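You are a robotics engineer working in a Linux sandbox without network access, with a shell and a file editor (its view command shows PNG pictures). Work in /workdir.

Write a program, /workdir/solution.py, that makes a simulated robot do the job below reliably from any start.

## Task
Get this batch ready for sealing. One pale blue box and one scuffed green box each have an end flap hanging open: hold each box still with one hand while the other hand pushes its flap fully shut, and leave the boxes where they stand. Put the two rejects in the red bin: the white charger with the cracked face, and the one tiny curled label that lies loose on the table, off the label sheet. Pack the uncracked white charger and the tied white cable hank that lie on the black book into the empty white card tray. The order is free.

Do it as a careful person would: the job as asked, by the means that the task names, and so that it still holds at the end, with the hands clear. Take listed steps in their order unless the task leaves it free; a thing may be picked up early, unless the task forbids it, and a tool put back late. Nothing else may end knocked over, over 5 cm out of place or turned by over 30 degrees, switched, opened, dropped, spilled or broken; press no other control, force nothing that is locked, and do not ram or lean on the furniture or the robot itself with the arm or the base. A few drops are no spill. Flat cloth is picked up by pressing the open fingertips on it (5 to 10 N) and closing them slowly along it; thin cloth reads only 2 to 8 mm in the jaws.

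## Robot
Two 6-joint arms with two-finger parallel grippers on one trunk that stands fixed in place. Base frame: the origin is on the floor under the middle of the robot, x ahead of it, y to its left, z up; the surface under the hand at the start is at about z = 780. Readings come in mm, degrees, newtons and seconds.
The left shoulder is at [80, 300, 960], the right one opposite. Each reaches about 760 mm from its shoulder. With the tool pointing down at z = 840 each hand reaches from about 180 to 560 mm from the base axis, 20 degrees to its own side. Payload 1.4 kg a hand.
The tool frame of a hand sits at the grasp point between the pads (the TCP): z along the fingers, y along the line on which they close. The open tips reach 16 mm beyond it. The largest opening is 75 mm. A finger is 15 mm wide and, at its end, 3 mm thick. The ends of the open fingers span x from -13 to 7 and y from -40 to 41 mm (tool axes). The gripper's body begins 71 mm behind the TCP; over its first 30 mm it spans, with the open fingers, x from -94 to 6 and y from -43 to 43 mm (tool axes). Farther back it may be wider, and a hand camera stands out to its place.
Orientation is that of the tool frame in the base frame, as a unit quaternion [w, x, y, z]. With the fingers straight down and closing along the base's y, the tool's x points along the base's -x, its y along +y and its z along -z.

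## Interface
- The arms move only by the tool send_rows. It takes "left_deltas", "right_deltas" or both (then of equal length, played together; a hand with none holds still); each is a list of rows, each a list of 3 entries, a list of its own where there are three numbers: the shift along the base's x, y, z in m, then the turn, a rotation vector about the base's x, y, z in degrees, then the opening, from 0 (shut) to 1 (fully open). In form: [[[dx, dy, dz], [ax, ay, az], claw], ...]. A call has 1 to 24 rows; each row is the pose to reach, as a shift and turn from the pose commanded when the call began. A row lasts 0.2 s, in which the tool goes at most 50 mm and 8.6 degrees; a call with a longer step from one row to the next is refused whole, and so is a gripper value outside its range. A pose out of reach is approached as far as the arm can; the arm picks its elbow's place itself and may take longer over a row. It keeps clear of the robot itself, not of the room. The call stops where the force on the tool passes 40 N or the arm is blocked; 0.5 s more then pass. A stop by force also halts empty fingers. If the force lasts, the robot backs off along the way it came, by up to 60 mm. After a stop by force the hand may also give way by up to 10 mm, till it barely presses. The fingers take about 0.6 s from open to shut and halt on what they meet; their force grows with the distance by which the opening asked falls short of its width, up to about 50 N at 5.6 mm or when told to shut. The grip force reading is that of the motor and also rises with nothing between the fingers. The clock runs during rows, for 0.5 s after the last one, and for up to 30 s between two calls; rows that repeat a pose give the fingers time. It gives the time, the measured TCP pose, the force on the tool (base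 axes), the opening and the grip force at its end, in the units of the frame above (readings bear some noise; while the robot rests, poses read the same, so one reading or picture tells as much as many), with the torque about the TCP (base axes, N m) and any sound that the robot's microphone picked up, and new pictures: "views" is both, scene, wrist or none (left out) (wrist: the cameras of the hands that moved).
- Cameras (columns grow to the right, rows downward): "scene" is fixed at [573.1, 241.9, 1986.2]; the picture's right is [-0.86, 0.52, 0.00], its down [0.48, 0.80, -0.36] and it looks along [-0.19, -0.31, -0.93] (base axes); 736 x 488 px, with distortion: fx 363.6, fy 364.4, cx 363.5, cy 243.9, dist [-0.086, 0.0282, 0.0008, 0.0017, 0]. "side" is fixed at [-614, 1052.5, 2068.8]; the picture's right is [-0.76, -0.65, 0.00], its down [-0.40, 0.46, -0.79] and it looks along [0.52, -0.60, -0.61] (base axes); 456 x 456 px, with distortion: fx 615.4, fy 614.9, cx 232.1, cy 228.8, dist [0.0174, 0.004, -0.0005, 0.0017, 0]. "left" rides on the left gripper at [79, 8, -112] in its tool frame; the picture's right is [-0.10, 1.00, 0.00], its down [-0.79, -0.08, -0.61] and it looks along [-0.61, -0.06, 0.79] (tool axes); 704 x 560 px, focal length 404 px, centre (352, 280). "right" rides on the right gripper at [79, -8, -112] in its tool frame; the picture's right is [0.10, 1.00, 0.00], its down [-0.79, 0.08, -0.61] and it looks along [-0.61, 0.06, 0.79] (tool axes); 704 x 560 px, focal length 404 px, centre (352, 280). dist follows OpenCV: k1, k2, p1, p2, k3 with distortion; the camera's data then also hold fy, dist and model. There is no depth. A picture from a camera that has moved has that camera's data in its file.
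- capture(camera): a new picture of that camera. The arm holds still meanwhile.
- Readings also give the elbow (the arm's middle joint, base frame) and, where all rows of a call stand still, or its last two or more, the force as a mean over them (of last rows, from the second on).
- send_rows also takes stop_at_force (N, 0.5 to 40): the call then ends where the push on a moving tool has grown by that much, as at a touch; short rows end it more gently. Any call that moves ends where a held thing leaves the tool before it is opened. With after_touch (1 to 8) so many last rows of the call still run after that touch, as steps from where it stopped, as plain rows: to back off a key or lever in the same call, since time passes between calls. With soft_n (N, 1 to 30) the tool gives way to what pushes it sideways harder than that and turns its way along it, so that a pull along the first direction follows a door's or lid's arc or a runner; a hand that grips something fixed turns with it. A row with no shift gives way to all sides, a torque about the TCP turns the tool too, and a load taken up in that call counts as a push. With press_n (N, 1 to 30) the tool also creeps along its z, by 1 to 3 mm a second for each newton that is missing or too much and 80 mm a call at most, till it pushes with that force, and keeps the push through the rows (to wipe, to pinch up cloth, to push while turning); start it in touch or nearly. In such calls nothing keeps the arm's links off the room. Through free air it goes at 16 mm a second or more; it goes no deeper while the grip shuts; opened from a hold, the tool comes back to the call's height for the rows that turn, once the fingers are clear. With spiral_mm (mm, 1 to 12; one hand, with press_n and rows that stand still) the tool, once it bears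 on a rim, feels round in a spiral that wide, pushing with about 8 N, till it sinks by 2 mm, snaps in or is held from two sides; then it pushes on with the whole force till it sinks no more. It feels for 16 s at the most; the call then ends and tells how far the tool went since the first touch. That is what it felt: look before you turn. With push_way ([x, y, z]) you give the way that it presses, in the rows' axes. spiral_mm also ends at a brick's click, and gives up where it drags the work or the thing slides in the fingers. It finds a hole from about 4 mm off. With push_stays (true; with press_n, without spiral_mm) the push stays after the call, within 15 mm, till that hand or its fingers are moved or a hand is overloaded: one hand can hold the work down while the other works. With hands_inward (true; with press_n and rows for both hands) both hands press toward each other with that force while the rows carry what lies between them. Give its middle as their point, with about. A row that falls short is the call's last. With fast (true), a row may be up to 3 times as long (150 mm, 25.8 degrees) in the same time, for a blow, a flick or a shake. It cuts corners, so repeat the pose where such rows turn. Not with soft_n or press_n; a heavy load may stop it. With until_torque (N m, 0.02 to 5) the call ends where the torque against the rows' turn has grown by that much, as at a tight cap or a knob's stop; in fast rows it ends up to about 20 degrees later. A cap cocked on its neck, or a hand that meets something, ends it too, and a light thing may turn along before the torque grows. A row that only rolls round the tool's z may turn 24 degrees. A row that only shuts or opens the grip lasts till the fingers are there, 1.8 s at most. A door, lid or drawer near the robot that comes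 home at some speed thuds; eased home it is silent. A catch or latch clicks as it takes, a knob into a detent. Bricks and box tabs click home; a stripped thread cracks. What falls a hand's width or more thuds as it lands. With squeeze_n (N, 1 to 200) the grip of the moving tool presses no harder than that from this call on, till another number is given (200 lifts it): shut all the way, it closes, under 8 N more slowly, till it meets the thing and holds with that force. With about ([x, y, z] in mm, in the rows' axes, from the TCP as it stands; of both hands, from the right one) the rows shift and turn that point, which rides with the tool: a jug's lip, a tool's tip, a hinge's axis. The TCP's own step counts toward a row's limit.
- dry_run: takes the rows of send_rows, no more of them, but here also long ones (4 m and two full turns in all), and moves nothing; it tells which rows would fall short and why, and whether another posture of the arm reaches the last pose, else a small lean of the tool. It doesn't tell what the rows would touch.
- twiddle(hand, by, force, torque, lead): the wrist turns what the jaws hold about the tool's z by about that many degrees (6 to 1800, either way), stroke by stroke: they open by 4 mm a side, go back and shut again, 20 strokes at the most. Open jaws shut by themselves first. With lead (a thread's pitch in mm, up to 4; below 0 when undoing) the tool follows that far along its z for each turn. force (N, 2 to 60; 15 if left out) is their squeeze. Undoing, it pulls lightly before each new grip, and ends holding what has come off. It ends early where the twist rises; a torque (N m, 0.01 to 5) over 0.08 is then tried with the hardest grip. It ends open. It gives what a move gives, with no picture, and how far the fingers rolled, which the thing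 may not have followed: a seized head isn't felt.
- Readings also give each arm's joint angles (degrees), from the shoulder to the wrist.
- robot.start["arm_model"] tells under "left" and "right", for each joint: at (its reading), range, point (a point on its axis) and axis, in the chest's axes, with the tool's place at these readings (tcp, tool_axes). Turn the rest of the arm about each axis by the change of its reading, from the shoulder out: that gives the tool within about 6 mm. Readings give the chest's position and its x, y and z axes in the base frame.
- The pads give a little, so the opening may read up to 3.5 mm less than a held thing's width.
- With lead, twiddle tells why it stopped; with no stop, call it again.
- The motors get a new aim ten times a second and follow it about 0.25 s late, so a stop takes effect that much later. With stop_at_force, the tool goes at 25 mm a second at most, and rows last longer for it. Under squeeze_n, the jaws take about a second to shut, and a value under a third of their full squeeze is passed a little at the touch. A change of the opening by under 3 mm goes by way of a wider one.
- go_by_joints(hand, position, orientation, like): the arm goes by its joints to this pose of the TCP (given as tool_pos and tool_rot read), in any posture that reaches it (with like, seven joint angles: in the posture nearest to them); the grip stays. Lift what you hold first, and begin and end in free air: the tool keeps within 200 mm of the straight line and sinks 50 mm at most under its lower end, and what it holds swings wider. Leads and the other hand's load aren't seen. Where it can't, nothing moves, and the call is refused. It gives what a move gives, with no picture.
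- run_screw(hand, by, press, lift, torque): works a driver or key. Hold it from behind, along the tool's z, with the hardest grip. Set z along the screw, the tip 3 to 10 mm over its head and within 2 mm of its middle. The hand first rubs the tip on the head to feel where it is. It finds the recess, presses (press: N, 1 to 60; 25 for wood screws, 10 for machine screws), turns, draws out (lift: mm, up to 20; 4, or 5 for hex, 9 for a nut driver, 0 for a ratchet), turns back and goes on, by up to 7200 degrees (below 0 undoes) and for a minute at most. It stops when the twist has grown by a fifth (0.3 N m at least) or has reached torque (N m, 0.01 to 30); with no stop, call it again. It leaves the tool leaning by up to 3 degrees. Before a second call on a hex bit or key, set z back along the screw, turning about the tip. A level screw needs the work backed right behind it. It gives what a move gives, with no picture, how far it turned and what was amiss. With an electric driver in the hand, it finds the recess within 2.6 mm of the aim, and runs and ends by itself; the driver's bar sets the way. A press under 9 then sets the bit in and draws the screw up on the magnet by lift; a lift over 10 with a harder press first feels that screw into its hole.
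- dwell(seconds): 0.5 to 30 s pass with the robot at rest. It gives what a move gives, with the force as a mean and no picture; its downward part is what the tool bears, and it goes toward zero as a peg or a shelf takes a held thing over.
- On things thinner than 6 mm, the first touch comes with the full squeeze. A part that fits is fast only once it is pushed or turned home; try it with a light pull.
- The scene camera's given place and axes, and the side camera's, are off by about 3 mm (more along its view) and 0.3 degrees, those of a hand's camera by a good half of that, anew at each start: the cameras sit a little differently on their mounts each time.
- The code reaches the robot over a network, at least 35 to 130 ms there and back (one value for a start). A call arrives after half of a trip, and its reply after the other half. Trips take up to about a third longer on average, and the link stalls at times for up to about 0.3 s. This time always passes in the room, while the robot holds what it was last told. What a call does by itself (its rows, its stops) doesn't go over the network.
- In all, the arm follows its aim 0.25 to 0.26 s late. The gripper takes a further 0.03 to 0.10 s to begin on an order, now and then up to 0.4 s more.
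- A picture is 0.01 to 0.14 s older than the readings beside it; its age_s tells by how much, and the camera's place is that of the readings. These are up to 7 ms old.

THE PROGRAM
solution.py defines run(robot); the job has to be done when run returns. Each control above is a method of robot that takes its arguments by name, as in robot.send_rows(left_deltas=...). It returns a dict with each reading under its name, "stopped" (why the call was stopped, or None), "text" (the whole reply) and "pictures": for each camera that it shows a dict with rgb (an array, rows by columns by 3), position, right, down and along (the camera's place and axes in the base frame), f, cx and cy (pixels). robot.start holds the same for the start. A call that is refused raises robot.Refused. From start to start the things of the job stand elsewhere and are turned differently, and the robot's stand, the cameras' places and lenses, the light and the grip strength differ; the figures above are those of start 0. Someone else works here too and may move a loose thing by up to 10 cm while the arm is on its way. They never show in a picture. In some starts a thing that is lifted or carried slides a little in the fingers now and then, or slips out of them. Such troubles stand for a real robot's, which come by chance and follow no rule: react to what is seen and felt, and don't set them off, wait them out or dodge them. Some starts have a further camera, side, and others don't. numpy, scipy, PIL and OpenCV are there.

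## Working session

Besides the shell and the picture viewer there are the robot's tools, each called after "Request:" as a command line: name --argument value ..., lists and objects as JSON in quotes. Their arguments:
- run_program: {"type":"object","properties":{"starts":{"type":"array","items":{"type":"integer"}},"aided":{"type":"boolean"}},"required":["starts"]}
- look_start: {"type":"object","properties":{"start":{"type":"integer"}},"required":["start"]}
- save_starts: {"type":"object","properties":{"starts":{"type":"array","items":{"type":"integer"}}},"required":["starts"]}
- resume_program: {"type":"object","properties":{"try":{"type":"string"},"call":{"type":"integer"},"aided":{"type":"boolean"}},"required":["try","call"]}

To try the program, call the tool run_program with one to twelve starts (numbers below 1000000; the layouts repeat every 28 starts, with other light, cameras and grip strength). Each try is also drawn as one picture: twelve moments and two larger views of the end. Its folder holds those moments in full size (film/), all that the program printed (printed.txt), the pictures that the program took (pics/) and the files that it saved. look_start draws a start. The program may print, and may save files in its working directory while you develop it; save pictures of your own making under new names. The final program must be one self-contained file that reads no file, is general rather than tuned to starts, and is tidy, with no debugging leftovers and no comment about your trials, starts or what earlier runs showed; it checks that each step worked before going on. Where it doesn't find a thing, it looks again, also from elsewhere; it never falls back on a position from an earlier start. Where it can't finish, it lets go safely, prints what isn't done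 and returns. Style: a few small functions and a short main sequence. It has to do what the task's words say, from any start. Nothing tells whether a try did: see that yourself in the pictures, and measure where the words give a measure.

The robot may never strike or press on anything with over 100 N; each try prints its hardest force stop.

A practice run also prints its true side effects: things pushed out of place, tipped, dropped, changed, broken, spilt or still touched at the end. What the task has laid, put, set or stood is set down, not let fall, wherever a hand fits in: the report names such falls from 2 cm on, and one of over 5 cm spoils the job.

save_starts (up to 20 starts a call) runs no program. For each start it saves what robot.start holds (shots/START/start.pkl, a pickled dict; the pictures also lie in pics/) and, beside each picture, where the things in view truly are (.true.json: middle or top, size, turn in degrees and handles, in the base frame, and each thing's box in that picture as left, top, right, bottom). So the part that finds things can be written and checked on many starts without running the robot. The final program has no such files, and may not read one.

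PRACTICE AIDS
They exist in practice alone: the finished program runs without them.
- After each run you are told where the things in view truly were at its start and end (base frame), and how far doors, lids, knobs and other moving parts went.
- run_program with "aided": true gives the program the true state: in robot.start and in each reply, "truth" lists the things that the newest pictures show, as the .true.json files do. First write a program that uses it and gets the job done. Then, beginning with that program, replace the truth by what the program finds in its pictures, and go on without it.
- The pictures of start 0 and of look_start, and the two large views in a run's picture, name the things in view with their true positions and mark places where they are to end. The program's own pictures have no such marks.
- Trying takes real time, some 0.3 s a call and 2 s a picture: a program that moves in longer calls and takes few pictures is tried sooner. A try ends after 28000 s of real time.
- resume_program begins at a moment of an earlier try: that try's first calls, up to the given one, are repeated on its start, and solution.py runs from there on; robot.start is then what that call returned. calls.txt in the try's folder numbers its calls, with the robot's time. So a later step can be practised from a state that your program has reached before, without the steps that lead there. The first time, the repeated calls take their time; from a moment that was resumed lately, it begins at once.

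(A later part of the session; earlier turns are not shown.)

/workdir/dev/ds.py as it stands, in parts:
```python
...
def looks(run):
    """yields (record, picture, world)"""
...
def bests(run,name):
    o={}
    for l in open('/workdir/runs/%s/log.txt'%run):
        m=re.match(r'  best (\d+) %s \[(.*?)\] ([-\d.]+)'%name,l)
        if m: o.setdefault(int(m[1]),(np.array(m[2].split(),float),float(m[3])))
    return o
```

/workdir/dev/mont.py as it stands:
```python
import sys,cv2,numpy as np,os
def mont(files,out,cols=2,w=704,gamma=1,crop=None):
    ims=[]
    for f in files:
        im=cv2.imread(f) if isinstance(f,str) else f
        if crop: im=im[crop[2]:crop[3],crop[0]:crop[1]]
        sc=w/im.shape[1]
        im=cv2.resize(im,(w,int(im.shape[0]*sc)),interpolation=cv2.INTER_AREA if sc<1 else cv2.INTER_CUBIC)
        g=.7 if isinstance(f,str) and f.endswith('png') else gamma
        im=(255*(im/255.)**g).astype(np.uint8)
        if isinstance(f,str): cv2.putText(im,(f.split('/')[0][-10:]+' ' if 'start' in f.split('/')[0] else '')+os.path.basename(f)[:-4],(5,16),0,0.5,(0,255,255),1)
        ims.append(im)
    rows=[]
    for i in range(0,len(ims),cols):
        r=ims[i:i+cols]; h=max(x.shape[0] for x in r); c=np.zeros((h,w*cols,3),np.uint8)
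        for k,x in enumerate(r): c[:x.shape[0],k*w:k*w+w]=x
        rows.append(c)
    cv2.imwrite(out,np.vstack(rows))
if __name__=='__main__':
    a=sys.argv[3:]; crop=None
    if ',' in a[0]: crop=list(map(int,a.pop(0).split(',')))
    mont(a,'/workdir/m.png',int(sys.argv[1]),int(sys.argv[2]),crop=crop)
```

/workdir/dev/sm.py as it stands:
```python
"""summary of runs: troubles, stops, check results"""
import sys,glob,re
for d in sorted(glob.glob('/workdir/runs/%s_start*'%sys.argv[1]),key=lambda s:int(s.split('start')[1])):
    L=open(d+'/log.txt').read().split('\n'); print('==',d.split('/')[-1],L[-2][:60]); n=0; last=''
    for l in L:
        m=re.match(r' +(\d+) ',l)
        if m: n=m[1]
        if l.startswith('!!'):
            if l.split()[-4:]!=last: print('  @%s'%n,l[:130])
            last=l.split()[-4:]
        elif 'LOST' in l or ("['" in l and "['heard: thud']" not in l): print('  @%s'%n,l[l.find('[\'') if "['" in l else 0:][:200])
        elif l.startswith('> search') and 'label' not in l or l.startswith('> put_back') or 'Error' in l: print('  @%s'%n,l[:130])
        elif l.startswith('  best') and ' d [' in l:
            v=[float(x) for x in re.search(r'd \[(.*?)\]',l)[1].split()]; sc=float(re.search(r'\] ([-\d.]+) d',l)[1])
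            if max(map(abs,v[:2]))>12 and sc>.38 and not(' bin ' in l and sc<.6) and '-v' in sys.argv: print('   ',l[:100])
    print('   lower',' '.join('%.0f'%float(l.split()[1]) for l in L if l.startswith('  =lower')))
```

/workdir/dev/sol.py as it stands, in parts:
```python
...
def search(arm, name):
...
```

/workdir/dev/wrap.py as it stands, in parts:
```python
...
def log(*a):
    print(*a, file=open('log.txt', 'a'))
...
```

```bash
cd /workdir/dev; python3 sm.py 013 | cut -c1-170 | awk '{k=$0; sub(/@[0-9]+/,"",k); if(k==p){c++}else{if(c)print "      (x" c " more)"; c=0; print} p=k}' | head -150
```

```text
== 013_start1 END calls 519 clock 1138.5 cpu 385
  @68 !! set_down right bin the label does not show in the bin
  @99 !! search right label the label was not found
  @242 !! set_down left tray the tray is no longer where it was
  @256 !! set_down left tray the tray does not show at one place
  @278 > put_back left @279
  @294 !! plan_hold left blue box the left hand has no way there
  @391 !! search right label the label was not found
  @505 !! plan_route left the left hand finds no free way
  @505 > put_back left @506
   lower -1 1 -2 -2 -1 1 -2 -1 -2 1
== 013_start3 END calls 311 clock 636.8 cpu 170
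  @118 !! pick_up left charger tray the charger is no longer where it was
  @221 !! shut_flap blue box the flap of the blue box does not show shut
  @229 !! plan_push left blue box the left hand has no way there
  @233 !! shut_flap blue box the two hands do not fit at the blue box
  @233 !! plan_push left blue box the left hand has no way there
  @233 !! shut_flap blue box the two hands do not fit at the blue box
  @233 !! plan_hold right green box the right hand has no way there
  @272 !! pick_up left charger tray the charger is no longer where it was
  @311 !! plan_push left blue box the left hand has no way there
  @311 !! shut_flap blue box the two hands do not fit at the blue box
  @311 !! plan_push left blue box the left hand has no way there
  @311 !! shut_flap blue box the two hands do not fit at the blue box
  @311 !! plan_push left blue box the left hand has no way there
  @311 !! shut_flap blue box the two hands do not fit at the blue box
  @311 !! plan_push left blue box the left hand has no way there
  @311 !! shut_flap blue box the two hands do not fit at the blue box
   lower 0 -0 -2 -1 1 2
== 013_start4 END calls 658 clock 1438.1 cpu 362
  @66 !! set_down right bin the label does not show in the bin
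  @96 !! search right label the label was not found
  @239    239 LOST [506.6 237.2 892.2] 0.0 None t_width: 53.1
  @239 !! pick_up left hank tray the hank slipped from the fingers
  @248 !! pick_up left hank tray the hank is no longer where it was
  @252 > search left hank @253
  @256 > search left hank @257
  @267 > search left hank @268
  @272 > search left hank @273
  @276 > search left hank @277
  @280 > search left hank @281
  @282 !! pick_up left hank tray the hank does not show at one place
  @285 !! plan_hold left blue box the left hand has no way there
  @319 !! shut_flap blue box the flap of the blue box does not show shut
  @326 !! plan_hold left blue box the left hand has no way there
  @362 !! shut_flap blue box the flap of the blue box does not show shut
  @370 !! plan_hold left blue box the left hand has no way there
  @385 !! shut_flap blue box the blue box has moved
  @394 !! plan_hold left blue box the left hand has no way there
  @488 !! search right label the label was not found
  @596 !! pick_up left hank tray the hank is no longer where it was
  @600 > search left hank @601
  @600 !! plan_route left the left hand finds no free way
  @614 > search left hank @615
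  @618 > search left hank @619
  @622 > search left hank @623
  @624 !! pick_up left hank tray the hank does not show at one place
  @626 > search left hank @627
  @630 > search left hank @631
  @634 > search left hank @635
  @638 > search left hank @639
  @642 > search left hank @643
  @646 > search left hank @647
  @650 > search left hank @651
  @654 > search left hank @655
   lower 0 0 -2 1 0 3 -1
== 013_start5 END calls 575 clock 1300.2 cpu 332
  @65 !! set_down right bin the label does not show in the bin
  @95 !! search right label the label was not found
  @281 !! shut_flap blue box the flap of the blue box does not show shut
  @297 !! hold_down right blue box the right hand does not bear on the blue box
  @342 !! plan_hold right green box the right hand has no way there
  @405 !! search right label the label was not found
  @514 !! hold_down right blue box the right hand does not bear on the blue box
   lower -2 -1 -0 1 1 2 1 2
== 013_start6 END calls 627 clock 1375.9 cpu 405
  @64 !! set_down right bin the label does not show in the bin
  @94 !! search right label the label was not found
  @205    205 LOST [491.9 314.9 893.5] 0.0 stopped in row 15 (left hand): the held thing left the tool; the commanded pose is now the measured one 
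  @205 !! pick_up left charger tray the charger slipped from the fingers
  @263 !! set_down left tray the hand met something over the tray
  @265 !! plan_set_down left tray the left hand has no way there
  @265 > put_back left @265
  @291 ['left hand out of reach, approached as far as the arm can: row 1 (row 1: the arm would meet the other arm; short by 4.0 mm and 1.0 degrees)']
  @307 ['left hand out of reach, approached as far as the arm can: row 14 (row 14: the arm would meet the other arm; short by 3.0 mm and 0.0 degrees)']
  @308 ['left hand out of reach, approached as far as the arm can: row 1 (row 1: the arm would meet the other arm; short by 19.0 mm and 0.0 degrees)']
  @308 !! push_home left blue box the left hand does not get there
  @309 ['right hand out of reach, approached as far as the arm can: row 1 (row 1: the arm would meet the other arm; short by 4.0 mm and 1.0 degrees)']
  @316 !! plan_push right blue box the right hand has no way there
  @341 ['left hand out of reach, approached as far as the arm can: row 20 (row 20: the arm would meet the other arm; short by 6.0 mm and 0.0 degrees)']
  @343 !! shut_flap blue box the flap of the blue box does not show shut
  @350 !! plan_hold left blue box the left hand has no way there
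  @380 !! shut_flap blue box the flap of the blue box does not show shut
  @388 !! plan_hold left blue box the left hand has no way there
  @402 !! shut_flap blue box the blue box has moved
  @407 !! plan_hold right green box the right hand has no way there
  @473 !! search right label the label was not found
  @580 !! plan_route left the left hand finds no free way
  @580 > put_back left @581
  @595 !! plan_hold left blue box the left hand has no way there
   lower -0 1 -3 2 -1 0 1 -2 25 -1 -1 0
== 013_start7 END calls 418 clock 897.4 cpu 276
  @64 !! set_down right bin the label does not show in the bin
  @93 !! search right label the label was not found
  @242 !! set_down left tray the tray does not show at one place
  @252 !! set_down left tray the tray is no longer where it was
  @312 !! plan_hold right green box the right hand has no way there
  @362 !! pick_up right label bin the label does not show at one place
   lower 0 -0 -4 0 1 1 2 -1
```

```bash
cd /workdir/runs; ls -l --time-style=full-iso 013_start*/log.txt | cut -c30-; sed -n '/> set_down right bin/,/!! set_down/p' 013_start5/log.txt | head -32 | cut -c1-150; cd ..; f=""; for s in 1 3 4 5 6 7; do n=$(grep -B1 -m1 '=lies_there' runs/013_start$s/log.txt | head -1 | awk '{print $2}'); m=$(awk '/> set_down right bin/{f=1} f&&/look/{print $2; exit}' runs/013_start$s/log.txt); f="$f runs/013_start$s/v$(printf %03d $m).jpg runs/013_start$s/v$(printf %03d $n).jpg"; done; python3 dev/mont.py 4 440 $f
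```

```text
2 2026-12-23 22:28:38.353901006 +0000 013_start1/log.txt
5 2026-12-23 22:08:08.086198571 +0000 013_start3/log.txt
0 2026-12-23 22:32:18.434627290 +0000 013_start4/log.txt
7 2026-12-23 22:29:03.960370525 +0000 013_start5/log.txt
4 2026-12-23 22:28:46.836369803 +0000 013_start6/log.txt
5 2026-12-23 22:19:01.188345101 +0000 013_start7/log.txt
> set_down right bin @51
  plan_set_down right bin [ 375.  -532.8  802.5] head -5 tilt 20 lean 0 w 16 cost 5 slack 28 2.3s
    52 122.5 r 17 [ 347.8 -530.4  967.5] err [3.2 0.2 0. ] 1.2 F [ 3.  -1.2  1. ] w 0.0  
  best 53 bin [ 398.9 -531.   -95. ] 0.98 d [-2.  4.  0.] 0.2s
  look 53 right True 1.00/23 jump [ 0.1 -0.3 -2.6] 0.3
    54 124.3 r 2 [ 356.  -528.7  942.5] err [-0.8 -2.8  9.9] 1.6 F [-0.7  0.5  2.4] w 0.0  
    55 125.1 r 1 [ 356.  -528.7  942.5] err [ 0.2  1.4 -0.6] 0.1 F [0.1 0.4 1.1] w 0.0  
  best 56 bin [ 396.5 -531.   -95.5] 0.95 d [-4.  2.  0.] 0.2s
  look 56 right True 1.00/22 jump [ 0.  -0.2  0.4] 0.1
    57 126.7 r 1 [ 359.7 -527.8  930.5] err [-0.5  0.5 -1.3] 0.3 F [-3.8  3.5 -0.5] w 0.0 G 
    58 128.6 r 1 [ 370.6 -528.8  898.5] err [ 0.9 -0.7  1.1] 0.2 F [ 0.6 -1.1  2.8] w 0.0 G 
    59 130.6 r 1 [ 374.4 -529.2  866.5] err [1.1 0.4 0.4] 0.3 F [0.6 0.  1.3] w 0.0 G 
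    60 132.6 r 1 [ 374.4 -529.2  834.5] err [ 0.8 -0.4  0.9] 0.3 F [ 0.  -0.5  1.5] w 0.0 G 
    61 134.5 r 1 [ 374.4 -529.2  802.5] err [-0.2  0.5 -0.7] 0.3 F [-0.3 -0.5  2.4] w 0.0 G 
  =lower -0.7400819321690051
    62 135.5 r 1 [ 374.2 -528.6  801.8] err [-0.3 -0.2 -0.3] 0.0 F [-1.   0.9  1.2] w 15.9  
    64 141.6 r 7 [ 347.1 -526.7  967.5] err [ -2.    2.5 -11. ] 1.6 F [ 0.   0.8 -2.5] w 15.9  
    65 142.3 r 1 [ 347.1 -526.7  967.5] err [ 0.1 -0.7  3.2] 0.6 F [ 4.8 -2.   2. ] w 15.9  
  look 66 right True 1.00/22 jump [ 0.   1.1 -1.3] 0.1
  =lies_there False
!! set_down right bin the label does not show in the bin
> set_down right bin @174
  plan_set_down right bin [ 365.3 -529.6  802.3] head -5 tilt 10 lean 0 w 53 cost 4 slack 16 1.8s
   175 336.6 r 15 [ 351.5 -528.4  967.3] err [2.6 0.5 4.7] 1.1 F [ 2.7 -1.8 -0.7] w 45.5  
  best 176 bin [ 336.7 -526.9  -94.3] 0.95 d [-64.   6.   1.] 0.2s
  best 176 bin [ 399.7 -531.9  -94.3] 0.97 d [-1.  1.  1.] 0.1s
  look 176 right True 1.00/18 jump [ 0.4  0.2 -1.5] 0.1
   177 338.5 r 2 [ 354.9 -529.2  942.3] err [-0.6  1.1  5.5] 0.9 F [ 1.5 -1.2  1.1] w 45.5  
   178 339.2 r 1 [ 354.9 -529.2  942.3] err [-0.4 -0.1  1.7] 0.2 F [-0.3 -0.7  0.5] w 45.5  
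  best 179 bin [ 407.8 -531.5  -94.5] 0.96 d [8. 2. 1.] 0.2s
  best 179 bin [ 406.8 -532.5  -93.5] 0.96 d [7. 1. 2.] 0.1s
  look 179 right True 1.00/14 jump [-0.2 -0.   0.4] 0.0
```

View /workdir/m.png

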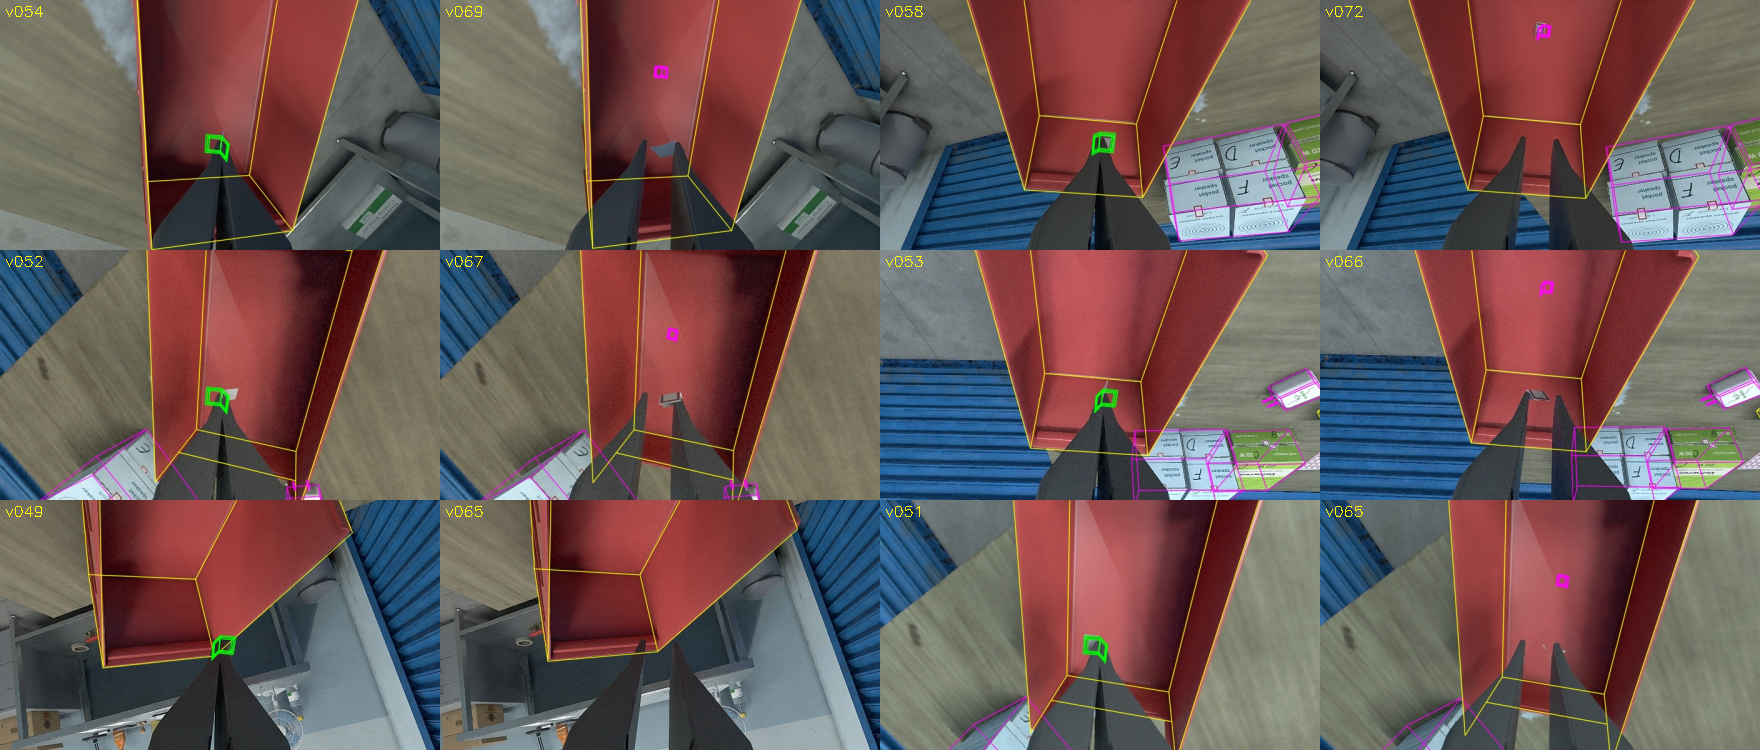

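```bash
cd /workdir/dev; cat > l1.py <<'E'
from ds import *
ims=[]
for s in (1,4,5,7,3,6):
    run='013_start%d'%s; T=open('/workdir/runs/%s/log.txt'%run).read(); n0=int(re.search(r'> set_down right bin @(\d+)',T)[1])
    L=[(l,g) for l,g in looks(run) if l['cam']=='right']; i=[l['n'] for l,g in L].index(n0)
    for l,g in [L[k] for k in (i-1,i,i+2,i+3,i+4,i+5,i+6,i+8)]:
        p,W=g(); im=(255*(p.rgb[...,::-1]/255)**.65).astype(np.uint8)
        x=352 if l['arm']['width']<30 else 352; h=60 if l['arm']['width']<30 else 130
        im=cv2.resize(im[232-h:232+h,x-h:x+h] if l['n']>=n0 else im[130:270,282:422],(220,220),interpolation=cv2.INTER_CUBIC); cv2.putText(im,'%d %d'%(s,l['n']),(5,20),0,.6,(0,255,255),2); ims.append(im)
mont(ims,'/workdir/m.png',8,220)
E
python3 l1.py; cd ../runs; for s in 1 4 5 7 3 6; do grep -m1 "plan_grasp right label" 013_start$s/log.txt;  grep -m1 -B2 -A2 "=lower" 013_start$s/log.txt | cut -c1-130; done
```

```text
  plan_grasp right label [ 479.  -298.9  797. ] head 81 tilt -0 lean 0 w 20 cost 7 slack 19 0.3s
    44 110.5 r 1 [ 479.6 -299.2  796.2] err [-2.2  0.8 -0.3] 0.3 F [-5.  -0.7  2.7] w 20.0 G 
    45 111.3 r 1 [ 479.6 -299.2  796. ] err [ 0.7 -0.8  0.3] 0.5 F [2.4 1.2 2.8] w 20.0 G 
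  =lower -0.756089794810805
    46 112.2 r 1 [ 480.4 -300.   796.2] err [3.9 1.  0.9] 0.9 F [-0.9  0.7  0.3] w 0.0  
    47 115.4 r 4 [ 479.6 -299.2  892. ] err [ -1.3  -0.5 -12.2] 1.0 F [ 0.5  0.1 -2.9] w 0.0  
  plan_grasp right label [ 477.8 -348.3  797. ] head 88 tilt -0 lean 0 w 20 cost 7 slack 24 0.3s
    44 113.5 r 1 [ 477.6 -346.9  802.5] err [-0.6  0.1  0.6] 0.2 F [-0.4 -0.5  1.6] w 20.5 G 
    45 114.5 r 1 [ 477.6 -346.9  797. ] err [ 1.  -0.2  0.4] 0.3 F [ 0.5 -1.   1.2] w 20.5 G 
  =lower 0.41217335875353456
    46 115.5 r 1 [ 478.7 -347.2  797.4] err [0.4 0.3 0.2] 0.5 F [0.  0.9 3.8] w 0.0  
    47 119.0 r 4 [ 477.6 -346.9  892. ] err [ -6.3   0.4 -12.4] 2.1 F [-0.7 -0.5 -2.6] w 0.0  
  plan_grasp right label [ 429.5 -254.1  797. ] head -80 tilt -0 lean 0 w 20 cost 7 slack 24 0.3s
    46 109.2 r 1 [ 427.9 -251.9  797. ] err [-3.5 -0.6 -2. ] 1.0 F [-5.4 -0.3  2.5] w 20.0 G 
    47 109.9 r 1 [ 427.9 -251.9  795. ] err [ 1.4  0.3 -0.2] 0.4 F [-4.4 -1.1  1.6] w 20.0 G 
  =lower -2.1774051334725755
    48 110.9 r 1 [ 429.3 -251.6  794.8] err [ 0.6 -0.5  1.6] 0.4 F [-0.7 -0.5  5.6] w 0.0  
    49 114.2 r 5 [ 427.9 -251.9  892. ] err [-3.9  0.2 -9.7] 1.0 F [-1.2 -0.5 -4. ] w 0.0  
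  plan_grasp right label [ 427.  -299.6  797. ] head 86 tilt -0 lean 0 w 20 cost 7 slack 25 0.3s
    43 107.3 r 1 [ 427.6 -301.   802.5] err [0.6 0.7 1.8] 0.3 F [-0.9  0.2  1.7] w 19.6 G 
    44 108.3 r 1 [ 427.6 -301.   797. ] err [0.6 0.1 0.2] 0.3 F [3.3 1.  1.2] w 19.6 G 
  =lower 0.2397244671702765
    45 109.3 r 1 [ 428.2 -300.9  797.2] err [ 0.6 -0.4 -0.4] 0.3 F [-1.5  0.7  2.7] w 0.0  
    46 112.7 r 5 [ 427.6 -301.   892. ] err [ -5.5  -0.3 -10.5] 1.7 F [ 3.8  1.  -1.2] w 0.0  
  plan_grasp right label [ 422.9 -256.1  797.5] head -81 tilt -15 lean 0 w 20 cost 31 slack 17 0.8s
    51 119.4 r 1 [ 423.8 -252.   802.5] err [-1.4  0.1 -1.2] 0.6 F [-1.2  0.4  1.6] w 20.3 G 
    52 120.2 r 1 [ 423.8 -252.   797.5] err [-0.8  0.3  0.3] 0.2 F [-0.5  0.6  0.7] w 20.3 G 
  =lower 0.30138455210624215
    53 121.3 r 1 [ 423.  -251.7  797.8] err [ 0.7 -0.3  0.3] 0.2 F [-6.7  0.6  1.3] w 0.0  
    54 124.7 r 4 [ 423.8 -265.8  892.5] err [-4.3  3.5 -9.5] 1.4 F [-1.5  1.8 -1.7] w 0.0  
  plan_grasp right label [ 430.  -348.3  797. ] head -92 tilt -0 lean 0 w 20 cost 7 slack 24 0.3s
    41 105.8 r 1 [ 430.  -347.3  802.5] err [ 0.6 -0.6  1.2] 0.1 F [-1.2 -0.4  1.4] w 19.6 G 
    42 106.7 r 1 [ 430.  -347.3  797. ] err [-0.3  0.6 -0.3] 0.1 F [ 0.1 -0.9  0.8] w 19.6 G 
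  =lower -0.2652775685958204
    43 107.7 r 1 [ 429.8 -346.7  796.7] err [ 1.6 -0.2  0.6] 0.7 F [-0.2 -1.5  1.7] w 0.0  
    44 110.9 r 4 [ 430.  -347.3  892. ] err [ -5.6   2.1 -13.2] 2.2 F [-0.3 -0.3 -2.4] w 0.0  
```

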